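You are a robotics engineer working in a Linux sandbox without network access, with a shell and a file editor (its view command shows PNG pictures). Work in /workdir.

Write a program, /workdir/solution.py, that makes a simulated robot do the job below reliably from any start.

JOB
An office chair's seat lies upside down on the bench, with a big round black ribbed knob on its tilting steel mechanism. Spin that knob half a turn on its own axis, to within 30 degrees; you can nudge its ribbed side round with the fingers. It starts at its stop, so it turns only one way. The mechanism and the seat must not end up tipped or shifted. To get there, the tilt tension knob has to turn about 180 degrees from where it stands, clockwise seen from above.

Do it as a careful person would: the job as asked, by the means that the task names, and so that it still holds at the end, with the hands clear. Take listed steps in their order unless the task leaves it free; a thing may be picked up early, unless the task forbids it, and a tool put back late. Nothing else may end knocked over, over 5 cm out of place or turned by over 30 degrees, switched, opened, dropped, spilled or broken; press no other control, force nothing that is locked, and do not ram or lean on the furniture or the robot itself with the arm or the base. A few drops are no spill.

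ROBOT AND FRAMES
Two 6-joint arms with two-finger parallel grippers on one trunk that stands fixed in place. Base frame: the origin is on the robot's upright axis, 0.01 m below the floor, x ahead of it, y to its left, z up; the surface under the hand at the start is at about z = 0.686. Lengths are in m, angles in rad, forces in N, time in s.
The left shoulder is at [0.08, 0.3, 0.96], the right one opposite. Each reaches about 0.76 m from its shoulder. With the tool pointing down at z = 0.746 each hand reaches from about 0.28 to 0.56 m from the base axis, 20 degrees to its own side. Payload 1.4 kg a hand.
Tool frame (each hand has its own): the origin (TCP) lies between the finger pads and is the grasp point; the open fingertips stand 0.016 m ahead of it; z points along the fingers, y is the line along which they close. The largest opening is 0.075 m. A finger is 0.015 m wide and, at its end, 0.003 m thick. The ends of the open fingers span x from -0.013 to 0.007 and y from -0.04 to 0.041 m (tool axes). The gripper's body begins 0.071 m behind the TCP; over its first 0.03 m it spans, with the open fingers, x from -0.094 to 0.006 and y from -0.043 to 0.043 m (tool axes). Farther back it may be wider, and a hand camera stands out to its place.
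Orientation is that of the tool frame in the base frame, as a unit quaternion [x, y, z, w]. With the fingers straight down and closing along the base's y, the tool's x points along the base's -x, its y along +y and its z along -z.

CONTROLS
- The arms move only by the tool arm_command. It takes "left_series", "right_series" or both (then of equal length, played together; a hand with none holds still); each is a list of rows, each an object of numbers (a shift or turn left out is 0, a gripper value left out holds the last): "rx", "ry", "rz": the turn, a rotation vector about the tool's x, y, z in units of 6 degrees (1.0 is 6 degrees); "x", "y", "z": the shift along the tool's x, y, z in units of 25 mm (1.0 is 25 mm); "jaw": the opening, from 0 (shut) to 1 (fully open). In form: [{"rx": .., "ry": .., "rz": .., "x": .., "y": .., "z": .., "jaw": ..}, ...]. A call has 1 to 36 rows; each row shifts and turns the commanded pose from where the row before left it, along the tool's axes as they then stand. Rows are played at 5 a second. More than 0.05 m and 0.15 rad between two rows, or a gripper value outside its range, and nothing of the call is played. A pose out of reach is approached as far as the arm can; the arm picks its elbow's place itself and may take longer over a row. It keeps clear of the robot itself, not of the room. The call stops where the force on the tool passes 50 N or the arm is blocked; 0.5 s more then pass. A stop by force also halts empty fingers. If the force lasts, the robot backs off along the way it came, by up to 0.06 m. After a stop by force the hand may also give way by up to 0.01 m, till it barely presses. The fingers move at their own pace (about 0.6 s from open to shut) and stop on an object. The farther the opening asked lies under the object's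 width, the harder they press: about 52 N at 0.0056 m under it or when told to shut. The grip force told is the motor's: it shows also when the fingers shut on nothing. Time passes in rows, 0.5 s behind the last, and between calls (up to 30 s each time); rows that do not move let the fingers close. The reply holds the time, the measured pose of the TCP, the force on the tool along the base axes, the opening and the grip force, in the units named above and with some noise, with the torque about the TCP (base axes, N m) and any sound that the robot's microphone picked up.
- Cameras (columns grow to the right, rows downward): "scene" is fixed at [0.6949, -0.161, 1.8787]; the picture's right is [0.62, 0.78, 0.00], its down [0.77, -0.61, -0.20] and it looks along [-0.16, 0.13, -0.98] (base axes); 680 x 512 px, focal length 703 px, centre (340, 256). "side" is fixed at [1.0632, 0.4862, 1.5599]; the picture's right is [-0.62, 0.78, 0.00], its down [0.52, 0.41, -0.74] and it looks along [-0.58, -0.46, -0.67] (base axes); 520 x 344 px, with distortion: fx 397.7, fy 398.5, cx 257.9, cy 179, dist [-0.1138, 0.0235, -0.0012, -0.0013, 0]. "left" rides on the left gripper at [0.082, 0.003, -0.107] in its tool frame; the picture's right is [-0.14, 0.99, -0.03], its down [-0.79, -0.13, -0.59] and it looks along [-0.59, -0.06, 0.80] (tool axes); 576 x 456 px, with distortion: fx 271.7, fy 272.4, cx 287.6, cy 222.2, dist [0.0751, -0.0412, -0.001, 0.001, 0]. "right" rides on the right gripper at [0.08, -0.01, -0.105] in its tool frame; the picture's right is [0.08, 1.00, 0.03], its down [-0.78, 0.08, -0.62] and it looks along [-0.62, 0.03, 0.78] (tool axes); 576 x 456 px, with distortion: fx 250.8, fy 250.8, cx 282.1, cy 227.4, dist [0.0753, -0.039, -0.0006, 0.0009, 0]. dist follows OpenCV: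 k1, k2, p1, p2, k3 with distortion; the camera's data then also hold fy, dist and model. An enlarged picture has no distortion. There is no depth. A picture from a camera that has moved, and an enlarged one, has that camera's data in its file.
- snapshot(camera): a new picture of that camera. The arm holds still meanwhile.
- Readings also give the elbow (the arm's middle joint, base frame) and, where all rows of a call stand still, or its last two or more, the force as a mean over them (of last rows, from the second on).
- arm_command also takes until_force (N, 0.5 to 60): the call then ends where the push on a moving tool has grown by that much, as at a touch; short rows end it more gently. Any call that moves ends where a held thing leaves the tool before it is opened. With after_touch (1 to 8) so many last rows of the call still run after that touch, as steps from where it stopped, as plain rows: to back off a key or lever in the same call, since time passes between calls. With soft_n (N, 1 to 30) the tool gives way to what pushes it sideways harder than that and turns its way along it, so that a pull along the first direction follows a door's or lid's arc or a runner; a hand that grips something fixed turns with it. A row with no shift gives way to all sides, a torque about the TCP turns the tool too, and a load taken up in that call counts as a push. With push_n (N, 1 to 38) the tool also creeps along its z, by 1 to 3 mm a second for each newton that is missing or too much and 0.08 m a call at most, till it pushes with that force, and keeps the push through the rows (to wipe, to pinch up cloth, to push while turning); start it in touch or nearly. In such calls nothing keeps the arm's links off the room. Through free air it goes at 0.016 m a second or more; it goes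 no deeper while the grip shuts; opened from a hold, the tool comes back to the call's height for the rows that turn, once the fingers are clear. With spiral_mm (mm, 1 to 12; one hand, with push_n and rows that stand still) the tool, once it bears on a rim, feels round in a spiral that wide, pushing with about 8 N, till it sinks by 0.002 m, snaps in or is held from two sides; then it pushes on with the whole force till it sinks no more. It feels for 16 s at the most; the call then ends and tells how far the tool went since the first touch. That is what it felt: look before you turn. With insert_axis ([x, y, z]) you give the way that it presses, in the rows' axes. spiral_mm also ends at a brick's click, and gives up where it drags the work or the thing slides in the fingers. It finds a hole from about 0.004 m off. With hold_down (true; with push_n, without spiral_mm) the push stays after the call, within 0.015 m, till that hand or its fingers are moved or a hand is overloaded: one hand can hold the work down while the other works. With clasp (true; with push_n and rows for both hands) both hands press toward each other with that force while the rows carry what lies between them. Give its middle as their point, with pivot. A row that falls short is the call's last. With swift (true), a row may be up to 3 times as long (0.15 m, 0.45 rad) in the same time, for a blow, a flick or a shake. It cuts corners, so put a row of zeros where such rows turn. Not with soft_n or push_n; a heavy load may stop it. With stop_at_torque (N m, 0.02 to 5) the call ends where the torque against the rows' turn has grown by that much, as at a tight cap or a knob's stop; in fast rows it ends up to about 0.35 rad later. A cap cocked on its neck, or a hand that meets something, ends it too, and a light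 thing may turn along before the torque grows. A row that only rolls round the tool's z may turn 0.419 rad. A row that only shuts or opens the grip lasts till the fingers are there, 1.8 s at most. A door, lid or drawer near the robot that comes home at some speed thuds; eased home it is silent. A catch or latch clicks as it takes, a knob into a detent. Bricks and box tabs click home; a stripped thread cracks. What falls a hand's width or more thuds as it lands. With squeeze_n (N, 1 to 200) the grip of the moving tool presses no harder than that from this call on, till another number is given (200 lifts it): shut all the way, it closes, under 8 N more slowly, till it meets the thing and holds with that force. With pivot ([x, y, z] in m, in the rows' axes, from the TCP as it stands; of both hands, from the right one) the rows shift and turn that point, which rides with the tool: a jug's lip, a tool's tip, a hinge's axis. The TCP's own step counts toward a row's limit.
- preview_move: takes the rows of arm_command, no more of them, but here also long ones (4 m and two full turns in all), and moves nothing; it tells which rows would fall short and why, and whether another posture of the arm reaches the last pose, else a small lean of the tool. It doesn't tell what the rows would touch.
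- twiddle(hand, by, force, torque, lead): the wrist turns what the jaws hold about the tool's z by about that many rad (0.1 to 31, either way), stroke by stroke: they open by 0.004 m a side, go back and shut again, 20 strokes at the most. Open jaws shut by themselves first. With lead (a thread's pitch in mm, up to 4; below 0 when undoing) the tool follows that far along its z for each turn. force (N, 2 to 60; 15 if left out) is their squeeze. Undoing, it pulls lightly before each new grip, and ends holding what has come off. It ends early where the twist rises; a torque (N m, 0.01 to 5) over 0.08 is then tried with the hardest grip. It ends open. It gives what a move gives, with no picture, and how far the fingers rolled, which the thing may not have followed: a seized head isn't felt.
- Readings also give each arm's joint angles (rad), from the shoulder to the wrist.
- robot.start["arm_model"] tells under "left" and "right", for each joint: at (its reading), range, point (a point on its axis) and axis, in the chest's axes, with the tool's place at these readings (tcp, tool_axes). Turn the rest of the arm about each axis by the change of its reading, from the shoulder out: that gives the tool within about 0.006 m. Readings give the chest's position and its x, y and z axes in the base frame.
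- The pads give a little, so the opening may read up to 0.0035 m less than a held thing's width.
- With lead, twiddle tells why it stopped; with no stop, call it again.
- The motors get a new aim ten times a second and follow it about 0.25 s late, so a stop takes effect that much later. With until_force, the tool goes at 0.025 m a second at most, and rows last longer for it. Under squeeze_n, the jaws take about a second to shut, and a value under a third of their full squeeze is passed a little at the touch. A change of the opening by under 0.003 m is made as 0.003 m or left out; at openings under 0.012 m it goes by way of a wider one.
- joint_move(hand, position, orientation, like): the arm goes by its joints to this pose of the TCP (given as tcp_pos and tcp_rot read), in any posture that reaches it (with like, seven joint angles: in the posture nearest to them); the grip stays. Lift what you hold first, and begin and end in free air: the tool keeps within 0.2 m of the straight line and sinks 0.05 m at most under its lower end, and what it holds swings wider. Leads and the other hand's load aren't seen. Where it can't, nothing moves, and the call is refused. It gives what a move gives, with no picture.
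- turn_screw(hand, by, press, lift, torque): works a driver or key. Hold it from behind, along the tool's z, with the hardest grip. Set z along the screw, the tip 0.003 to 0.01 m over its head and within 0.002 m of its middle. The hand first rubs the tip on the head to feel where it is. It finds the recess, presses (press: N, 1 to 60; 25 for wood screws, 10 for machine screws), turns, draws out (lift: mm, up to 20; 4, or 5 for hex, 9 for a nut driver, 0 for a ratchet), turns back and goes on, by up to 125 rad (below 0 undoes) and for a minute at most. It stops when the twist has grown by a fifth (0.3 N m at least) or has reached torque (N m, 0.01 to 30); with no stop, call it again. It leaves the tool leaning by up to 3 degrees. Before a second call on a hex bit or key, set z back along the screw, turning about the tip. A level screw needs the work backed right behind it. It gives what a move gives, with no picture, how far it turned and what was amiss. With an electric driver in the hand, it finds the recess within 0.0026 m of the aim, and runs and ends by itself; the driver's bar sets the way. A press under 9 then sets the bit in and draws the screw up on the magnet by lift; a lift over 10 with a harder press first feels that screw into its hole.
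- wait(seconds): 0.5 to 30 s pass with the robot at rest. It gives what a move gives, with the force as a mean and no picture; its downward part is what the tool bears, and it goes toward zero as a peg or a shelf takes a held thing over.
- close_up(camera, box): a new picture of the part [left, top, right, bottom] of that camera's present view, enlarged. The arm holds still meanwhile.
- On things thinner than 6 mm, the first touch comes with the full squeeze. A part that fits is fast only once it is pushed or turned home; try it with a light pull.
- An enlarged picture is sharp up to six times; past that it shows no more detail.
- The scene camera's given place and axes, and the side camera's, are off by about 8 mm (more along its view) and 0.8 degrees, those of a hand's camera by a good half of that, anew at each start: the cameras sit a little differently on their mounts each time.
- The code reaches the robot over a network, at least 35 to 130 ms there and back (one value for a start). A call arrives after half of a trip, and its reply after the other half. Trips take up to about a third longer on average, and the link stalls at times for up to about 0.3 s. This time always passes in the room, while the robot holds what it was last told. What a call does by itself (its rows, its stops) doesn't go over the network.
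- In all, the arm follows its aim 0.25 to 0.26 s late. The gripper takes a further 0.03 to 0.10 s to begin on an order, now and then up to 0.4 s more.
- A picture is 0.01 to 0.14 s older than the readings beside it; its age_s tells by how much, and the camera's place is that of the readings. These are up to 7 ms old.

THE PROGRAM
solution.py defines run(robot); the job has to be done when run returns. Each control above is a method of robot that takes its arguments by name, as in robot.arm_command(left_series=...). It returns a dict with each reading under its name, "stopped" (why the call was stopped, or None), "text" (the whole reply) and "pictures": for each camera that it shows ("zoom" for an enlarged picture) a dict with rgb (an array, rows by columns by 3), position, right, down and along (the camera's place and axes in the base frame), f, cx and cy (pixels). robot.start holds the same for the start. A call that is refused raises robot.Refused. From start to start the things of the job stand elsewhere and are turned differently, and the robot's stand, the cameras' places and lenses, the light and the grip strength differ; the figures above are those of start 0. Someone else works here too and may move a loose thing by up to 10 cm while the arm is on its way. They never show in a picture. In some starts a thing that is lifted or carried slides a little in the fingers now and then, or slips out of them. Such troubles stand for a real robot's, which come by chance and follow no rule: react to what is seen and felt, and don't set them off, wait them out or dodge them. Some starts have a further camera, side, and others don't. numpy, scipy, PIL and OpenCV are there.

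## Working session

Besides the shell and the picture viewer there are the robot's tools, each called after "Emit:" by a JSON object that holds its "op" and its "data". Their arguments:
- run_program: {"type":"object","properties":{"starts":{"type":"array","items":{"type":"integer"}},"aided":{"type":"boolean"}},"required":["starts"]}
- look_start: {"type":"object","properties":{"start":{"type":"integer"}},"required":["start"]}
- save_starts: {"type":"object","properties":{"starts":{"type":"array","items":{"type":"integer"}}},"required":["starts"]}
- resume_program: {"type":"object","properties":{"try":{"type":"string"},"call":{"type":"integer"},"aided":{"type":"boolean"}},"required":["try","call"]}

Start 0 reads:
clock: 0.0
left_tcp_pos: [0.3974, 0.3036, 0.8849]
left_tcp_rot: [0.0, 1.0, 0.005, 0.001]
left_contact_force: [0.1, 0.4, 0.4]
left_torque: [-0.02, -0.02, -0.02]
left_opening: 0.0749
left_grip_force: 0.2
left_joint angles: [-0.005, 0.468, 0.0, 1.627, 1.045, 1.581, -0.005]
left_elbow: [0.199, 0.301, 1.1959]
right_tcp_pos: [0.3974, -0.3026, 0.8843]
right_tcp_rot: [0.0, 1.0, -0.003, 0.001]
right_contact_force: [0.2, 0.4, 0.5]
right_torque: [-0.01, -0.01, -0.02]
right_opening: 0.0749
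right_grip_force: 0.2
right_joint angles: [-0.005, 0.468, 0.0, 1.628, 1.044, 1.576, -0.005]
right_elbow: [0.199, -0.301, 1.1961]
chest position: [0.0, -0.0001, 0.96]
chest axes: [[1.0, 0.0, 0.0], [0.0, 1.0, 0.0], [0.0, 0.0, 1.0]]
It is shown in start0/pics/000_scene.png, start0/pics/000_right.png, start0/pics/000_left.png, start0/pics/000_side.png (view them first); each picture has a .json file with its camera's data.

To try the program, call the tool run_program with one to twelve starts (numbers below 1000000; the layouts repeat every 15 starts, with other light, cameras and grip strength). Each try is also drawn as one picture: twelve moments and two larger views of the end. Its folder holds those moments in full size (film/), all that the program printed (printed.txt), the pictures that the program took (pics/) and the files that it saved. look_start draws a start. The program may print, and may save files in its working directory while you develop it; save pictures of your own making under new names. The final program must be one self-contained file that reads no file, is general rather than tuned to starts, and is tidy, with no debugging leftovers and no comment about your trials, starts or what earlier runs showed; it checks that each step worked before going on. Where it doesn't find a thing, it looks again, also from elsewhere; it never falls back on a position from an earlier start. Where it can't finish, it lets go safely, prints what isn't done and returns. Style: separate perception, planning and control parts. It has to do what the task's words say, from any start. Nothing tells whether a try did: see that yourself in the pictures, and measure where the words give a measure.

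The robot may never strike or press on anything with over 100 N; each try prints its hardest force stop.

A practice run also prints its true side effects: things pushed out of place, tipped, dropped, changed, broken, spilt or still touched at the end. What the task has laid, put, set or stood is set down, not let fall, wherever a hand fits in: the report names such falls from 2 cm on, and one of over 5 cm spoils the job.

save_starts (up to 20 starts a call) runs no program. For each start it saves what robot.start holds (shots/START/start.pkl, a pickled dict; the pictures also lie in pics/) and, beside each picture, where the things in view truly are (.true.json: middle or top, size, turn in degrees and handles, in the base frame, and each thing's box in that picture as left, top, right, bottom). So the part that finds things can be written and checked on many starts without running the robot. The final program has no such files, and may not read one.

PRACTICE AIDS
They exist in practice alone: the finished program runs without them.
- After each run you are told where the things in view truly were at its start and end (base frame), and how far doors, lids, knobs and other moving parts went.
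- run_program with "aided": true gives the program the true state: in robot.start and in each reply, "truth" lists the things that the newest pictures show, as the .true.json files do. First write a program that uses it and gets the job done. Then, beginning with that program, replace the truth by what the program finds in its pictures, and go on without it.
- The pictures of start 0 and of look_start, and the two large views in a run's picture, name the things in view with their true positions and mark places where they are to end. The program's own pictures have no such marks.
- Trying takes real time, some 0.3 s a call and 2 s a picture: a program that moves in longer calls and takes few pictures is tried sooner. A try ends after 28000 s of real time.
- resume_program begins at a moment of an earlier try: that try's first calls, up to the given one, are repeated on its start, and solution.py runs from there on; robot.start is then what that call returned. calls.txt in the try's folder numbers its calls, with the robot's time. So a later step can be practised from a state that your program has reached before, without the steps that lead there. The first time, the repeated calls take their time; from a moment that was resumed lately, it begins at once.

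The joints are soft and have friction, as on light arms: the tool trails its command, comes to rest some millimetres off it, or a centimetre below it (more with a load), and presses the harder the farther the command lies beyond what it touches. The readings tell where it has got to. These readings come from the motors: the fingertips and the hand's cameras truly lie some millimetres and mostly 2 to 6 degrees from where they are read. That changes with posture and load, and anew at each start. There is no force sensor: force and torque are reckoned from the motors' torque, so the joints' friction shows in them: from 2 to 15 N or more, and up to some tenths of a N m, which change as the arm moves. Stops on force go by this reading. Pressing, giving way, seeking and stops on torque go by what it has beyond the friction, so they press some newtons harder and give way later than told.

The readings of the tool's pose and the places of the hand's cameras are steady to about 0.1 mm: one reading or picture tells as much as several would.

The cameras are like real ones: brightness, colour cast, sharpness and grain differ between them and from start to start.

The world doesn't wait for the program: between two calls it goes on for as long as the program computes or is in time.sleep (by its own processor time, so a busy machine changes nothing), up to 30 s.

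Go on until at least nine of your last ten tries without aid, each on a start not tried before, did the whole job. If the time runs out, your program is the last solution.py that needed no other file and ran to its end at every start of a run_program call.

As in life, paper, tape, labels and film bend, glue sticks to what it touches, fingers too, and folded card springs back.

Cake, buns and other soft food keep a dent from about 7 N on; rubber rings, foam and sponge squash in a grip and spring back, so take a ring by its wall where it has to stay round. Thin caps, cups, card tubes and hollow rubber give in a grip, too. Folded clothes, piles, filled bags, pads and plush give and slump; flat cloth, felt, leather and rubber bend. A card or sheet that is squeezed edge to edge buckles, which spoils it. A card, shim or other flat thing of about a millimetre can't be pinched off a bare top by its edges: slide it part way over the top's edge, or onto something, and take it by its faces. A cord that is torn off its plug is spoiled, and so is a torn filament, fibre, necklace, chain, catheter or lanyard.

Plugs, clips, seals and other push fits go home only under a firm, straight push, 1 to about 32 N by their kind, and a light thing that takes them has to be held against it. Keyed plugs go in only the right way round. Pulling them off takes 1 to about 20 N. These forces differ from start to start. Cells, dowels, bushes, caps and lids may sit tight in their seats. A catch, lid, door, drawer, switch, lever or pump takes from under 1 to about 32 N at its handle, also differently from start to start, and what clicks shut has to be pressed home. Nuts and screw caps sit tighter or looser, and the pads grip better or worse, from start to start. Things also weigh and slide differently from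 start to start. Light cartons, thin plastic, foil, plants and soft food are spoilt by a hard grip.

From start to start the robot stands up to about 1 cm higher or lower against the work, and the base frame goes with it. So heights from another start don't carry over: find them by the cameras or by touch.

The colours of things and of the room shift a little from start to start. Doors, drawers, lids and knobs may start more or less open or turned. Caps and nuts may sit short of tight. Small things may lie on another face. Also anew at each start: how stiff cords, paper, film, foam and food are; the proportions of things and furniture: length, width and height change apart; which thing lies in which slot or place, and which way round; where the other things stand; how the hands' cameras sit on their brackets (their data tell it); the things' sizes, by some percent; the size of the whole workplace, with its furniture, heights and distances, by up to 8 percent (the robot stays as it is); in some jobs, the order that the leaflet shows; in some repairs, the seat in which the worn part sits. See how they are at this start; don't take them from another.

```bash
cd /workdir; ls -laR . | head -50; cat start0/pics/*.json
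```

```text
.:
total 16
drwxr-xr-x  4 agent agent 4096 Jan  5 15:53 .
drwxr-xr-x 22 root  root  4096 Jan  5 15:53 ..
drwxr-xr-x  2 agent agent 4096 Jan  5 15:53 pics
drwxr-xr-x  3 agent agent 4096 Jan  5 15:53 start0

./pics:
total 8
drwxr-xr-x 2 agent agent 4096 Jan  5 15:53 .
drwxr-xr-x 4 agent agent 4096 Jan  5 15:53 ..

./start0:
total 12
drwxr-xr-x 3 agent agent 4096 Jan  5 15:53 .
drwxr-xr-x 4 agent agent 4096 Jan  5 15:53 ..
drwxr-xr-x 2 agent agent 4096 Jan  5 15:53 pics

./start0/pics:
total 1700
drwxr-xr-x 2 agent agent   4096 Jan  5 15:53 .
drwxr-xr-x 3 agent agent   4096 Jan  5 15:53 ..
-rw-r--r-- 1 agent agent    276 Jan  1  1970 000_left.json
-rw-r--r-- 1 agent agent 344395 Jan  1  1970 000_left.png
-rw-r--r-- 1 agent agent    278 Jan  1  1970 000_right.json
-rw-r--r-- 1 agent agent 419343 Jan  1  1970 000_right.png
-rw-r--r-- 1 agent agent    197 Jan  1  1970 000_scene.json
-rw-r--r-- 1 agent agent 627386 Jan  1  1970 000_scene.png
-rw-r--r-- 1 agent agent    278 Jan  1  1970 000_side.json
-rw-r--r-- 1 agent agent 313615 Jan  1  1970 000_side.png
{"position": [0.3157, 0.3065, 0.9923], "right": [0.1419, 0.9893, 0.0357], "down": [0.7951, -0.1354, 0.5912], "along": [0.5896, -0.0554, -0.8057], "f": 271.7, "cx": 287.6, "cy": 222.2, "fy": 272.4, "dist": [0.0751, -0.0412, -0.001, 0.001, 0], "model": "radial", "age_s": 0.045}{"position": [0.3167, -0.3127, 0.9893], "right": [-0.0792, 0.9963, -0.0348], "down": [0.7781, 0.0837, 0.6225], "along": [0.6231, 0.0222, -0.7818], "f": 250.8, "cx": 282.1, "cy": 227.4, "fy": 250.8, "dist": [0.0753, -0.039, -0.0006, 0.0009, 0], "model": "radial", "age_s": 0.049}{"position": [0.6949, -0.161, 1.8787], "right": [0.6237, 0.7817, 0.0], "down": [0.7652, -0.6105, -0.2043], "along": [-0.1597, 0.1274, -0.9789], "f": 703.4, "cx": 340.0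, "cy": 256.0, "age_s": 0.062}{"position": [1.0632, 0.4862, 1.5599], "right": [-0.6208, 0.7839, 0.0], "down": [0.5239, 0.4149, -0.7439], "along": [-0.5832, -0.4618, -0.6683], "f": 397.7, "cx": 257.9, "cy": 179.0, "fy": 398.5, "dist": [-0.1138, 0.0235, -0.0012, -0.0013, 0], "model": "radial", "age_s": 0.051}
```

View /workdir/start0/pics/000_scene.png

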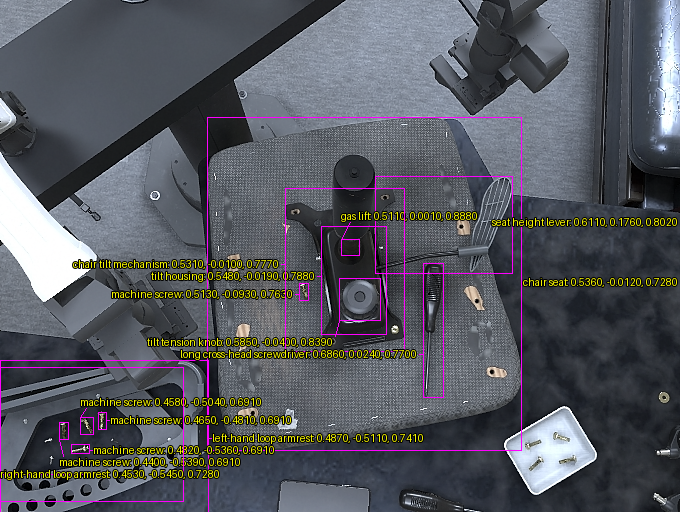

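View /workdir/start0/pics/000_right.png

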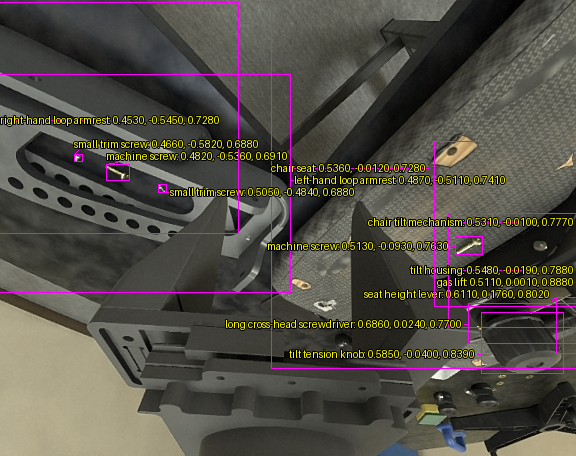

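View /workdir/start0/pics/000_left.png

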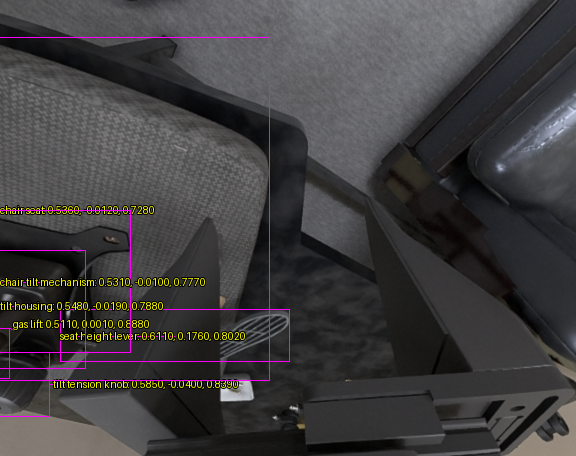

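View /workdir/start0/pics/000_side.png

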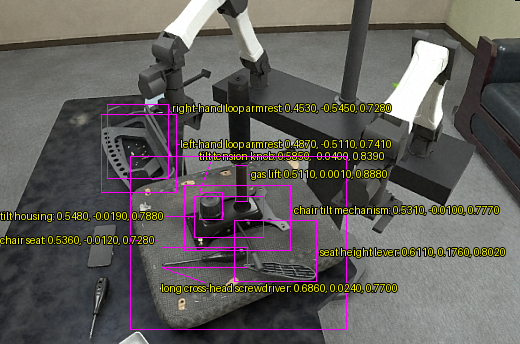

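Emit:
{"op": "save_starts", "data": {"starts": [0,1,2,3,4,5,6,7,8,9,10,11,12,13,14,15,16,17,18,19]}}

```text
shots/0: start.pkl, pics/000_scene.true.json, pics/000_right.true.json, pics/000_left.true.json, pics/000_side.true.json
shots/1: start.pkl, pics/000_scene.true.json, pics/000_right.true.json, pics/000_left.true.json, pics/000_side.true.json
shots/2: start.pkl, pics/000_scene.true.json, pics/000_right.true.json, pics/000_left.true.json, pics/000_side.true.json
shots/3: start.pkl, pics/000_scene.true.json, pics/000_right.true.json, pics/000_left.true.json, pics/000_side.true.json
shots/4: start.pkl, pics/000_scene.true.json, pics/000_right.true.json, pics/000_left.true.json, pics/000_side.true.json
shots/5: start.pkl, pics/000_scene.true.json, pics/000_right.true.json, pics/000_left.true.json, pics/000_side.true.json
shots/6: start.pkl, pics/000_scene.true.json, pics/000_right.true.json, pics/000_left.true.json, pics/000_side.true.json
shots/7: start.pkl, pics/000_scene.true.json, pics/000_right.true.json, pics/000_left.true.json, pics/000_side.true.json
shots/8: start.pkl, pics/000_scene.true.json, pics/000_right.true.json, pics/000_left.true.json, pics/000_side.true.json
shots/9: start.pkl, pics/000_scene.true.json, pics/000_right.true.json, pics/000_left.true.json, pics/000_side.true.json
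shots/10: start.pkl, pics/000_scene.true.json, pics/000_right.true.json, pics/000_left.true.json, pics/000_side.true.json
shots/11: start.pkl, pics/000_scene.true.json, pics/000_right.true.json, pics/000_left.true.json, pics/000_side.true.json
shots/12: start.pkl, pics/000_scene.true.json, pics/000_right.true.json, pics/000_left.true.json, pics/000_side.true.json
shots/13: start.pkl, pics/000_scene.true.json, pics/000_right.true.json, pics/000_left.true.json, pics/000_side.true.json
shots/14: start.pkl, pics/000_scene.true.json, pics/000_right.true.json, pics/000_left.true.json, pics/000_side.true.json
shots/15: start.pkl, pics/000_scene.true.json, pics/000_right.true.json, pics/000_left.true.json, pics/000_side.true.json
shots/16: start.pkl, pics/000_scene.true.json, pics/000_right.true.json, pics/000_left.true.json, pics/000_side.true.json
shots/17: start.pkl, pics/000_scene.true.json, pics/000_right.true.json, pics/000_left.true.json, pics/000_side.true.json
shots/18: start.pkl, pics/000_scene.true.json, pics/000_right.true.json, pics/000_left.true.json, pics/000_side.true.json
shots/19: start.pkl, pics/000_scene.true.json, pics/000_right.true.json, pics/000_left.true.json, pics/000_side.true.json
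```

```bash
cd /workdir; ls shots/0 shots/0/pics; cat shots/0/pics/000_scene.true.json; nproc; python -c "
import pickle,numpy as np, cv2, scipy,sys
print(cv2.__version__, scipy.__version__, np.__version__, sys.version)
s=pickle.load(open('shots/0/start.pkl','rb'))
for k,v in s.items():
    if k=='pictures':
        for c,p in v.items(): print(c,{a:(b if a!='rgb' else b.shape) for a,b in p.items()})
    else: print(k,v)
"; pip list 2>/dev/null
```

```text
shots/0:
pics
start.pkl

shots/0/pics:
000_left.json
000_left.png
000_left.true.json
000_right.json
000_right.png
000_right.true.json
000_scene.json
000_scene.png
000_scene.true.json
000_side.json
000_side.png
000_side.true.json
{"time_s": 0.0, "things": [{"name": "tilt tension knob", "centre": [0.585, -0.04, 0.839], "handles": [[0.585, -0.04, 0.843]], "moves": "turns", "axis": [0.0, 0.0, -1.0], "pivot": [0.585, -0.04, 0.843], "now": 0.0, "shut_open": [0.0, 720.0], "box": [339, 278, 380, 320]}, {"name": "chair seat", "centre": [0.536, -0.012, 0.728], "size": [0.481, 0.514, 0.084], "yaw": 61.0, "tilt": 0, "foot_top_z": [0.686, 0.77], "box": [207, 117, 521, 450]}, {"name": "left-hand loop armrest", "centre": [0.487, -0.511, 0.741], "size": [0.406, 0.181, 0.084], "yaw": -113.0, "tilt": 0, "foot_top_z": [0.699, 0.783], "box": [0, 360, 208, 512]}, {"name": "seat height lever", "centre": [0.611, 0.176, 0.802], "handles": [[0.599, 0.224, 0.801]], "moves": "turns", "axis": [-0.88, 0.48, 0.0], "pivot": [0.555, 0.01, 0.788], "now": -0.0, "shut_open": [0.0, 9.0], "box": [375, 176, 512, 273]}, {"name": "machine screw", "centre": [0.513, -0.093, 0.763], "size": [0.013, 0.013, 0.028], "yaw": -129.0, "tilt": 81, "foot_top_z": [0.752, 0.774], "box": [299, 283, 308, 300]}, {"name": "machine screw", "centre": [0.465, -0.481, 0.691], "size":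 [0.013, 0.013, 0.028], "yaw": -146.0, "tilt": 81, "foot_top_z": [0.68, 0.702], "box": [98, 412, 106, 429]}, {"name": "machine screw", "centre": [0.458, -0.504, 0.691], "size": [0.013, 0.013, 0.028], "yaw": 102.0, "tilt": 81, "foot_top_z": [0.68, 0.702], "box": [80, 417, 93, 434]}, {"name": "small trim screw", "centre": [0.505, -0.484, 0.688], "size": [0.007, 0.007, 0.011], "yaw": -91.0, "tilt": 80, "foot_top_z": [0.683, 0.694]}, {"name": "machine screw", "centre": [0.44, -0.539, 0.691], "size": [0.013, 0.013, 0.028], "yaw": 72.0, "tilt": 81, "foot_top_z": [0.68, 0.702], "box": [59, 422, 68, 439]}, {"name": "machine screw", "centre": [0.482, -0.536, 0.691], "size": [0.013, 0.013, 0.028], "yaw": -8.0, "tilt": 81, "foot_top_z": [0.68, 0.702], "box": [71, 444, 89, 453]}, {"name": "right-hand loop armrest", "centre": [0.453, -0.545, 0.728], "size": [0.406, 0.181, 0.084], "yaw": -115.0, "tilt": 0, "foot_top_z": [0.686, 0.77], "box": [0, 367, 183, 501]}, {"name": "gas lift", "centre": [0.511, 0.001, 0.888], "size": [0.027, 0.027, 0.174], "yaw": 45.0, "tilt": 0, "foot_top_z": [0.801, 0.975], "box": [341, 239, 359, 255]}, {"name": "tilt housing", "centre": [0.548, -0.019, 0.788], "moves": "turns", "axis": [-0.48, -0.88, 0.0], "pivot": [0.512, 0.0, 0.783], "now": -0.0, "shut_open": [0.0, 10.0], "box": [321, 226, 386, 334]}, {"name": "chair tilt mechanism", "centre": [0.531, -0.01, 0.777], "size": [0.184, 0.249, 0.038], "yaw": 61.0, "tilt": 0, "foot_top_z": [0.758, 0.797], "box": [285, 188, 404, 351]}, {"name": "small trim screw", "centre": [0.466, -0.582, 0.688], "size": [0.007, 0.007, 0.011], "yaw": -161.0, "tilt": 80, "foot_top_z": [0.683, 0.694]}, {"name": "long cross-head screwdriver", "centre": [0.686, 0.024, 0.77], "size": [0.03, 0.03, 0.208], "yaw": 137.0, "tilt": 88, "foot_top_z":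 [0.751, 0.789], "box": [423, 263, 443, 397]}]}2
4.12.0 1.16.1 2.3.5 3.13.15 (main, Aug  5 2026, 12:25:43) [GCC 15.3.0]
stopped None
text clock: 0.0
left_tcp_pos: [0.3974, 0.3036, 0.8849]
left_tcp_rot: [0.0, 1.0, 0.005, 0.001]
left_contact_force: [0.1, 0.4, 0.4]
left_torque: [-0.02, -0.02, -0.02]
left_opening: 0.0749
left_grip_force: 0.2
left_joint angles: [-0.005, 0.468, 0.0, 1.627, 1.045, 1.581, -0.005]
left_elbow: [0.199, 0.301, 1.1959]
right_tcp_pos: [0.3974, -0.3026, 0.8843]
right_tcp_rot: [0.0, 1.0, -0.003, 0.001]
right_contact_force: [0.2, 0.4, 0.5]
right_torque: [-0.01, -0.01, -0.02]
right_opening: 0.0749
right_grip_force: 0.2
right_joint angles: [-0.005, 0.468, 0.0, 1.628, 1.044, 1.576, -0.005]
right_elbow: [0.199, -0.301, 1.1961]
chest position: [0.0, -0.0001, 0.96]
chest axes: [[1.0, 0.0, 0.0], [0.0, 1.0, 0.0], [0.0, 0.0, 1.0]]
clock 0.0
left_tcp_pos [0.3974, 0.3036, 0.8849]
left_tcp_rot [0.0, 1.0, 0.005, 0.001]
left_contact_force [0.1, 0.4, 0.4]
left_torque [-0.02, -0.02, -0.02]
left_opening 0.0749
left_grip_force 0.2
left_joint angles [-0.005, 0.468, 0.0, 1.627, 1.045, 1.581, -0.005]
left_elbow [0.199, 0.301, 1.1959]
right_tcp_pos [0.3974, -0.3026, 0.8843]
right_tcp_rot [0.0, 1.0, -0.003, 0.001]
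right_contact_force [0.2, 0.4, 0.5]
right_torque [-0.01, -0.01, -0.02]
right_opening 0.0749
right_grip_force 0.2
right_joint angles [-0.005, 0.468, 0.0, 1.628, 1.044, 1.576, -0.005]
right_elbow [0.199, -0.301, 1.1961]
chest position [0.0, -0.0001, 0.96]
chest axes [[1.0, 0.0, 0.0], [0.0, 1.0, 0.0], [0.0, 0.0, 1.0]]
scene {'position': array([ 0.6949, -0.161 ,  1.8787]), 'right': array([0.6237, 0.7817, 0.    ]), 'down': array([ 0.7652, -0.6105, -0.2043]), 'along': array([-0.1597,  0.1274, -0.9789]), 'f': 703.4, 'cx': 340.0, 'cy': 256.0, 'age_s': 0.062, 'rgb': (512, 680, 3)}
right {'position': array([ 0.3167, -0.3127,  0.9893]), 'right': array([-0.0792,  0.9963, -0.0348]), 'down': array([0.7781, 0.0837, 0.6225]), 'along': array([ 0.6231,  0.0222, -0.7818]), 'f': 250.8, 'cx': 282.1, 'cy': 227.4, 'fy': 250.8, 'dist': array([ 0.0753, -0.039 , -0.0006,  0.0009,  0.    ]), 'model': 'radial', 'age_s': 0.049, 'rgb': (456, 576, 3)}
left {'position': array([0.3157, 0.3065, 0.9923]), 'right': array([0.1419, 0.9893, 0.0357]), 'down': array([ 0.7951, -0.1354,  0.5912]), 'along': array([ 0.5896, -0.0554, -0.8057]), 'f': 271.7, 'cx': 287.6, 'cy': 222.2, 'fy': 272.4, 'dist': array([ 0.0751, -0.0412, -0.001 ,  0.001 ,  0.    ]), 'model': 'radial', 'age_s': 0.045, 'rgb': (456, 576, 3)}
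side {'position': array([1.0632, 0.4862, 1.5599]), 'right': array([-0.6208,  0.7839,  0.    ]), 'down': array([ 0.5239,  0.4149, -0.7439]), 'along': array([-0.5832, -0.4618, -0.6683]), 'f': 397.7, 'cx': 257.9, 'cy': 179.0, 'fy': 398.5, 'dist': array([-0.1138,  0.0235, -0.0012, -0.0013,  0.    ]), 'model': 'radial', 'age_s': 0.051, 'rgb': (344, 520, 3)}
arm_model {'left': {'at': [-0.00454, 0.46705, 0.0, 1.62734, 1.0458, 1.58214, -0.00489], 'range': [[-2.58309, 3.01942], [-1.53589, 2.05949], [0.0, 0.0], [0.03491, 3.05433], [-1.53589, 1.53589], [0.03491, 3.10669], [-2.05949, 2.05949]], 'point': [[0.06, 0.3, -0.0409], [0.08, 0.3001, 0.0], [0.08, 0.3001, 0.0], [0.1989, 0.3006, 0.2357], [0.441, 0.3017, 0.1652], [0.4806, 0.3019, 0.0913], [0.4412, 0.3021, 0.0559]], 'axis': [[0.0, 0.0, -1.0], [-0.0045, 1.0, 0.0], [0.0, 0.0, 0.0], [-0.0045, 1.0, 0.0], [-0.0045, 1.0, 0.0], [1.0, 0.0045, 0.0015], [-0.0014, -0.0113, 0.9999]], 'slides': [False, False, False, False, False, False, False], 'tcp': [0.3974, 0.3036, -0.0751], 'tool_axes': [[-1.0, 0.0004, -0.0014], [0.0004, 0.9999, 0.0113], [0.0014, 0.0113, -0.9999]]}, 'right': {'at': [-0.00489, 0.46757, 0.0, 1.62926, 1.04301, 1.57603, -0.00559], 'range': [[-2.58309, 3.01942], [-1.53589, 2.05949], [0.0, 0.0], [0.03491, 3.05433], [-1.53589, 1.53589], [0.03491, 3.10669], [-2.05949, 2.05949]], 'point': [[0.06, -0.3, -0.0409], [0.08, -0.3001, 0.0], [0.08, -0.3001, 0.0], [0.199, -0.3007, 0.2357], [0.441, -0.3018, 0.1646], [0.4806, -0.3021, 0.0906], [0.4412, -0.3021, 0.0553]], 'axis': [[0.0, 0.0, 1.0], [0.0049, 1.0, 0.0], [0.0, 0.0, 0.0], [0.0049, 1.0, 0.0], [0.0049, 1.0, 0.0], [-1.0, 0.0049, -0.0019], [0.0018, -0.0053, -1.0]], 'slides': [False, False, False, False, False, False, False], 'tcp': [0.3974, -0.3028, -0.0758], 'tool_axes': [[-1.0, -0.0007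, -0.0018], [-0.0007, 1.0, -0.0053], [0.0018, -0.0053, -1.0]]}}
```

```bash
cd /workdir; cat > summ.py <<'E'
import pickle,json,numpy as np,glob,os,sys
for s in sorted(int(os.path.basename(d)) for d in glob.glob('shots/*')):
    st=pickle.load(open(f'shots/{s}/start.pkl','rb'))
    t={x['name']:x for x in json.load(open(f'shots/{s}/pics/000_scene.true.json'))['things']}
    k=t['tilt tension knob'];g=t.get('gas lift');m=t['chair tilt mechanism']
    d=np.array(g['centre'][:2])-k['centre'][:2] if g else np.zeros(2)
    p=st['pictures']['scene']
    print(s,k['centre'],k['pivot'][2],k['axis'],k['now'],k['box'],'gas',g and (g['centre'],g['size'],g['foot_top_z']),round(np.hypot(*d),3),round(np.degrees(np.arctan2(d[1],d[0]))),m['size'],m['yaw'],t['chair seat']['foot_top_z'],list(st['pictures']))
    print('     ',p['position'],p['along'],p['f'],p['rgb'].shape,'dist' in p,st['left_tcp_pos'],st['right_tcp_pos'],st['chest position'])
E
python summ.py
python -c "
from PIL import Image
for j in range(2):
  W=Image.new('RGB',(680*3,512*3))
  for i in range(9):
    W.paste(Image.open(f'shots/{j*9+i}/pics/000_scene.png'),(680*(i%3),512*(i//3)))
  W.save(f'm{j}.png')
"
```

```text
0 [0.585, -0.04, 0.839] 0.843 [0.0, 0.0, -1.0] 0.0 [339, 278, 380, 320] gas ([0.511, 0.001, 0.888], [0.027, 0.027, 0.174], [0.801, 0.975]) 0.085 151 [0.184, 0.249, 0.038] 61.0 [0.686, 0.77] ['scene', 'right', 'left', 'side']
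      [ 0.6949 -0.161   1.8787] [-0.1597  0.1274 -0.9789] 703.4 (512, 680, 3) False [0.3974, 0.3036, 0.8849] [0.3974, -0.3026, 0.8843] [0.0, -0.0001, 0.96]
1 [0.614, -0.026, 0.794] 0.797 [0.0, 0.0, -1.0] 0.0 [274, 272, 308, 309] gas ([0.542, 0.015, 0.841], [0.027, 0.026, 0.168], [0.757, 0.925]) 0.083 150 [0.179, 0.241, 0.037] 60.0 [0.645, 0.726] ['scene', 'right', 'left', 'side']
      [0.7663 0.2527 1.7949] [-0.2303 -0.245  -0.9418] 600.8 (512, 680, 3) False [0.2607, 0.0815, 1.0272] [0.3011, -0.1485, 1.0278] [-0.0002, -0.0, 0.96]
2 [0.67, 0.019, 0.887] 0.891 [0.0, 0.0, -1.0] 0.0 [365, 267, 407, 307] gas ([0.594, 0.068, 0.939], [0.029, 0.028, 0.185], [0.846, 1.031]) 0.09 147 [0.196, 0.265, 0.041] 57.0 [0.724, 0.813] ['scene', 'right', 'left', 'side']
      [ 0.6239 -0.0507  1.9817] [-0.0416  0.0463 -0.9981] 703.4 (512, 680, 3) False [0.3963, 0.3003, 0.8854] [0.397, -0.3009, 0.8842] [-0.0, -0.0002, 0.9601]
3 [0.616, -0.107, 0.924] 0.928 [0.0, 0.0, -1.0] 0.0 [390, 261, 423, 293] gas ([0.538, -0.053, 0.978], [0.031, 0.03, 0.193], [0.882, 1.075]) 0.095 145 [0.205, 0.277, 0.043] 55.0 [0.753, 0.846] ['scene', 'right', 'left', 'side']
      [ 0.5259 -0.3004  1.9972] [-0.048   0.1748 -0.9834] 500.7 (512, 680, 3) False [0.3987, 0.3009, 0.8862] [0.3977, -0.3027, 0.8844] [0.0, 0.0001, 0.96]
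4 [0.651, -0.036, 0.898] 0.903 [0.0, 0.0, -1.0] 0.0 [352, 210, 393, 254] gas ([0.574, 0.015, 0.951], [0.03, 0.029, 0.188], [0.857, 1.045]) 0.092 146 [0.199, 0.269, 0.041] 57.0 [0.733, 0.823] ['scene', 'right', 'left', 'side']
      [ 0.4457 -0.1023  1.9701] [ 0.1325  0.0736 -0.9885] 703.4 (512, 680, 3) False [0.3958, 0.2977, 0.887] [0.3971, -0.301, 0.884] [0.0002, -0.0002, 0.9601]
5 [0.562, 0.078, 0.786] 0.79 [0.0, 0.0, -1.0] 0.0 [338, 304, 377, 348] gas ([0.487, 0.11, 0.833], [0.026, 0.026, 0.166], [0.75, 0.916]) 0.082 157 [0.176, 0.238, 0.037] 67.0 [0.639, 0.719] ['scene', 'right', 'left', 'side']
      [ 0.8167 -0.0741  1.7651] [-0.3404  0.1622 -0.9262] 703.4 (512, 680, 3) False [0.2928, 0.1599, 1.0196] [0.2662, -0.0561, 1.0201] [0.0001, -0.0001, 0.9601]
6 [0.581, 0.108, 0.79] 0.793 [0.0, 0.0, -1.0] 0.0 [395, 254, 424, 286] gas ([0.506, 0.141, 0.837], [0.026, 0.026, 0.167], [0.753, 0.92]) 0.082 156 [0.177, 0.24, 0.037] 66.0 [0.642, 0.722] ['scene', 'right', 'left', 'side']
      [ 0.7273 -0.3121  2.1326] [-0.1807  0.2528 -0.9505] 703.4 (512, 680, 3) False [0.3338, 0.2542, 1.024] [0.398, -0.2996, 0.8844] [-0.0, -0.0001, 0.9601]
7 [0.549, -0.01, 0.907] 0.912 [0.0, 0.0, -1.0] 0.0 [319, 206, 357, 248] gas ([0.611, -0.08, 0.961], [0.03, 0.03, 0.192], [0.865, 1.057]) 0.094 -48 [0.204, 0.275, 0.042] -139.0 [0.738, 0.83] ['scene', 'right', 'left', 'side']
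      [0.1839 0.0318 1.8993] [ 0.3214 -0.0438 -0.9459] 611.6 (512, 680, 3) False [0.3975, 0.3, 0.8864] [0.3963, -0.3011, 0.8852] [-0.0001, 0.0, 0.96]
8 [0.664, -0.051, 0.897] 0.901 [0.0, 0.0, -1.0] 0.0 [261, 214, 298, 252] gas ([0.587, -0.001, 0.949], [0.03, 0.029, 0.187], [0.856, 1.043]) 0.092 147 [0.199, 0.269, 0.041] 58.0 [0.731, 0.821] ['scene', 'right', 'left', 'side']
      [0.6991 0.2492 1.9406] [-0.1124 -0.1841 -0.9765] 583.7 (512, 680, 3) False [0.3935, 0.3026, 0.8881] [0.3968, -0.3027, 0.8846] [0.0, -0.0001, 0.9598]
9 [0.668, 0.009, 0.914] 0.918 [0.0, 0.0, -1.0] 0.0 [249, 203, 281, 236] gas ([0.588, 0.059, 0.968], [0.03, 0.03, 0.192], [0.872, 1.064]) 0.094 148 [0.204, 0.275, 0.042] 58.0 [0.744, 0.837] ['scene', 'right', 'left', 'side']
      [0.548  0.3761 1.9532] [-0.0279 -0.2564 -0.9662] 489.9 (512, 680, 3) False [0.3969, 0.3029, 0.8847] [0.3939, -0.299, 0.8844] [0.0001, 0.0001, 0.96]
10 [0.625, -0.007, 0.921] 0.925 [0.0, 0.0, -1.0] 0.0 [388, 236, 427, 276] gas ([0.541, 0.036, 0.975], [0.03, 0.03, 0.193], [0.878, 1.071]) 0.094 153 [0.204, 0.276, 0.042] 63.0 [0.751, 0.843] ['scene', 'right', 'left', 'side']
      [ 0.6709 -0.2624  1.976 ] [-0.1276  0.1905 -0.9734] 586.0 (512, 680, 3) False [0.3972, 0.3006, 0.8852] [0.3934, -0.2973, 0.884] [-0.0, -0.0001, 0.9601]
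11 [0.538, -0.06, 0.791] 0.795 [0.0, 0.0, -1.0] 0.0 [402, 258, 438, 295] gas ([0.472, -0.014, 0.838], [0.026, 0.026, 0.166], [0.755, 0.921]) 0.08 145 [0.176, 0.238, 0.036] 55.0 [0.645, 0.725] ['scene', 'right', 'left', 'side']
      [ 0.5263 -0.3451  1.7899] [-0.1197  0.2375 -0.964 ] 617.7 (512, 680, 3) False [0.2633, 0.0662, 1.0249] [0.293, -0.1661, 1.0284] [-0.0001, -0.0001, 0.96]
12 [0.591, 0.035, 0.8] 0.803 [0.0, 0.0, -1.0] 0.0 [282, 323, 323, 366] gas ([0.516, 0.067, 0.847], [0.026, 0.026, 0.167], [0.763, 0.93]) 0.082 157 [0.177, 0.239, 0.037] 67.0 [0.652, 0.733] ['scene', 'right', 'left', 'side']
      [0.7565 0.2153 1.8074] [-0.2777 -0.175  -0.9446] 703.4 (512, 680, 3) False [0.2486, 0.113, 1.0333] [0.3965, -0.3033, 0.8845] [0.0, -0.0001, 0.9598]Traceback (most recent call last):
  File "/workdir/summ.py", line 5, in <module>
    k=t['tilt tension knob'];g=t.get('gas lift');m=t['chair tilt mechanism']
                                                   ~^^^^^^^^^^^^^^^^^^^^^^^^
KeyError: 'chair tilt mechanism'
```

View /workdir/m0.png

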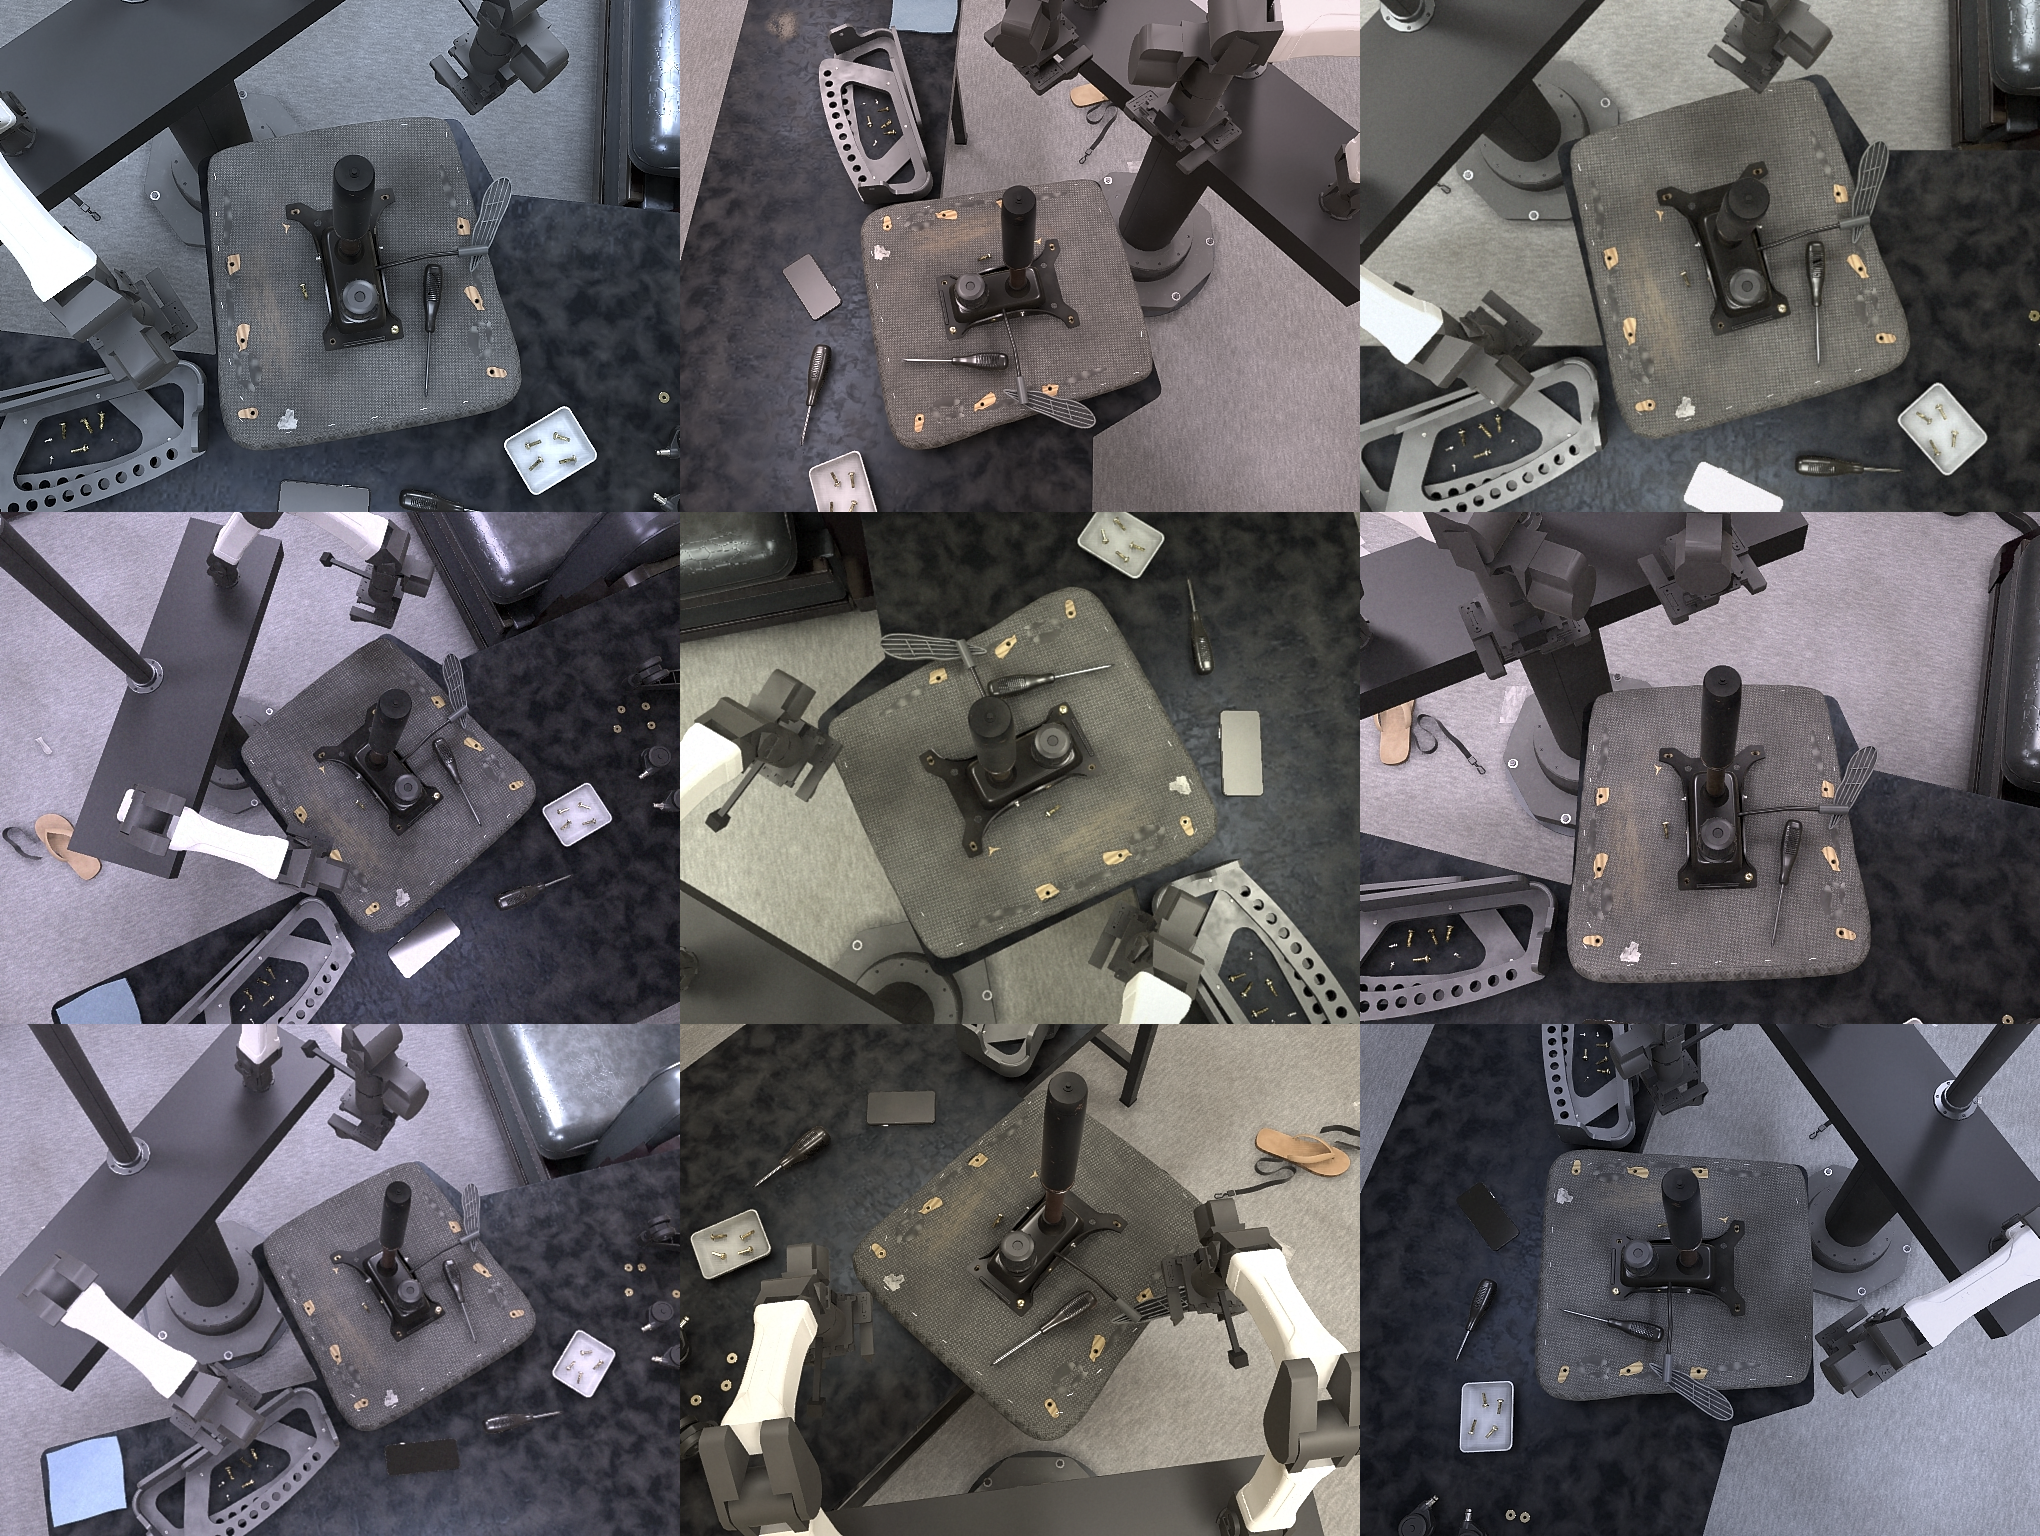

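```bash
cd /workdir; cat > summ.py <<'E'
import pickle,json,numpy as np,glob,os,sys
for s in sorted(int(os.path.basename(d)) for d in glob.glob('shots/*')):
    st=pickle.load(open(f'shots/{s}/start.pkl','rb'))
    t={}
    for f in glob.glob(f'shots/{s}/pics/*.true.json'):
        t.update({x['name']:x for x in json.load(open(f))['things']})
    k=t['tilt tension knob'];g=t.get('gas lift');m=t.get('chair tilt mechanism',{})
    d=np.array(g['centre'][:2])-k['centre'][:2] if g else np.zeros(2)
    p=st['pictures']['scene']
    if s>=int(sys.argv[1]):
      print(s,k['centre'],k['pivot'][2],k['axis'],k['now'],'gas',g and (g['centre'],g['size'],g['foot_top_z']),round(np.hypot(*d),3),round(np.degrees(np.arctan2(d[1],d[0]))),m.get('size'),m.get('yaw'),t['chair seat']['foot_top_z'],list(st['pictures']))
      print('     ',p['position'],p['along'],p['f'],p['rgb'].shape,'dist' in p,st['left_tcp_pos'],st['right_tcp_pos'],st['left_tcp_rot'],st['right_tcp_rot'])
E
python summ.py 11
python -c "
from PIL import Image
import os
W=Image.new('RGB',(520*4,344*5))
for i in range(20):
    if os.path.exists(f'shots/{i}/pics/000_side.png'): W.paste(Image.open(f'shots/{i}/pics/000_side.png'),(520*(i%4),344*(i//4)))
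W.save(f'ms.png')
"
```

```text
11 [0.538, -0.06, 0.791] 0.795 [0.0, 0.0, -1.0] 0.0 gas ([0.472, -0.014, 0.838], [0.026, 0.026, 0.166], [0.755, 0.921]) 0.08 145 [0.176, 0.238, 0.036] 55.0 [0.645, 0.725] ['scene', 'right', 'left', 'side']
      [ 0.5263 -0.3451  1.7899] [-0.1197  0.2375 -0.964 ] 617.7 (512, 680, 3) False [0.2633, 0.0662, 1.0249] [0.293, -0.1661, 1.0284] [0.002, 1.0, -0.005, -0.001] [0.0, 1.0, 0.003, 0.01]
12 [0.591, 0.035, 0.8] 0.803 [0.0, 0.0, -1.0] 0.0 gas ([0.516, 0.067, 0.847], [0.026, 0.026, 0.167], [0.763, 0.93]) 0.082 157 [0.177, 0.239, 0.037] 67.0 [0.652, 0.733] ['scene', 'right', 'left', 'side']
      [0.7565 0.2153 1.8074] [-0.2777 -0.175  -0.9446] 703.4 (512, 680, 3) False [0.2486, 0.113, 1.0333] [0.3965, -0.3033, 0.8845] [0.001, 1.0, -0.008, 0.004] [0.0, 1.0, -0.004, 0.0]
13 [0.628, -0.062, 0.801] 0.805 [0.0, 0.0, -1.0] 0.0 gas ([0.558, -0.019, 0.849], [0.027, 0.026, 0.168], [0.765, 0.933]) 0.082 148 None None [0.653, 0.734] ['scene', 'right', 'left', 'side']
      [ 0.4821 -0.1948  1.854 ] [-0.0285  0.1591 -0.9868] 486.4 (512, 680, 3) False [0.3069, 0.3024, 1.0329] [0.2782, -0.1829, 1.0335] [-0.001, 1.0, 0.003, 0.003] [-0.001, 1.0, 0.004, -0.001]
14 [0.618, -0.076, 0.913] 0.917 [0.0, 0.0, -1.0] 0.0 gas ([0.539, -0.026, 0.967], [0.03, 0.029, 0.191], [0.871, 1.062]) 0.093 148 [0.203, 0.274, 0.042] 58.0 [0.744, 0.836] ['scene', 'right', 'left', 'side']
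      [ 0.4178 -0.3047  1.9657] [ 0.0724  0.2098 -0.9751] 540.3 (512, 680, 3) False [0.3976, 0.2992, 0.8846] [0.397, -0.2975, 0.884] [0.004, 1.0, 0.002, 0.002] [-0.004, 1.0, 0.004, 0.0]
15 [0.585, -0.04, 0.839] 0.843 [0.0, 0.0, -1.0] 0.0 gas ([0.511, 0.001, 0.888], [0.027, 0.027, 0.174], [0.801, 0.975]) 0.085 151 [0.184, 0.249, 0.038] 61.0 [0.686, 0.77] ['scene', 'right', 'left', 'side']
      [0.79   0.2267 1.8384] [-0.2781 -0.2212 -0.9347] 703.4 (512, 680, 3) False [0.3977, 0.2988, 0.885] [0.3974, -0.303, 0.8842] [0.005, 1.0, 0.002, 0.001] [0.0, 1.0, -0.003, 0.001]
16 [0.614, -0.026, 0.794] 0.797 [0.0, 0.0, -1.0] 0.0 gas ([0.542, 0.015, 0.841], [0.027, 0.026, 0.168], [0.757, 0.925]) 0.083 150 [0.179, 0.241, 0.037] 60.0 [0.645, 0.726] ['scene', 'right', 'left', 'side']
      [0.7302 0.2227 1.8012] [-0.1991 -0.2244 -0.9539] 578.4 (512, 680, 3) False [0.2588, 0.0817, 1.0269] [0.2894, -0.1658, 1.0281] [0.001, 1.0, 0.003, -0.003] [-0.002, 1.0, 0.005, 0.003]
17 [0.67, 0.019, 0.887] 0.891 [0.0, 0.0, -1.0] 0.0 gas ([0.594, 0.068, 0.939], [0.029, 0.028, 0.185], [0.846, 1.031]) 0.09 147 [0.196, 0.265, 0.041] 57.0 [0.724, 0.813] ['scene', 'right', 'left', 'side']
      [0.7439 0.3632 1.9117] [-0.1785 -0.2089 -0.9615] 585.0 (512, 680, 3) False [0.3968, 0.3006, 0.8869] [0.3972, -0.3, 0.8854] [0.0, 1.0, -0.004, 0.0] [-0.004, 1.0, -0.003, 0.002]
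18 [0.616, -0.107, 0.924] 0.928 [0.0, 0.0, -1.0] 0.0 gas ([0.538, -0.053, 0.978], [0.031, 0.03, 0.193], [0.882, 1.075]) 0.095 145 [0.205, 0.277, 0.043] 55.0 [0.753, 0.846] ['scene', 'right', 'left', 'side']
      [0.8399 0.1431 1.9636] [-0.2751 -0.1764 -0.9451] 703.4 (512, 680, 3) False [0.399, 0.2983, 0.8862] [0.3979, -0.3025, 0.8845] [0.005, 1.0, -0.001, 0.004] [-0.001, 1.0, -0.002, 0.001]
19 [0.651, -0.036, 0.898] 0.903 [0.0, 0.0, -1.0] 0.0 gas ([0.574, 0.015, 0.951], [0.03, 0.029, 0.188], [0.857, 1.045]) 0.092 146 [0.199, 0.269, 0.041] 57.0 [0.733, 0.823] ['scene', 'right', 'left', 'side']
      [ 0.4177 -0.0964  1.9646] [ 0.1567  0.0691 -0.9852] 703.4 (512, 680, 3) False [0.3948, 0.3014, 0.8879] [0.3974, -0.3032, 0.8842] [0.0, 1.0, -0.003, -0.004] [-0.001, 1.0, -0.004, 0.001]
```

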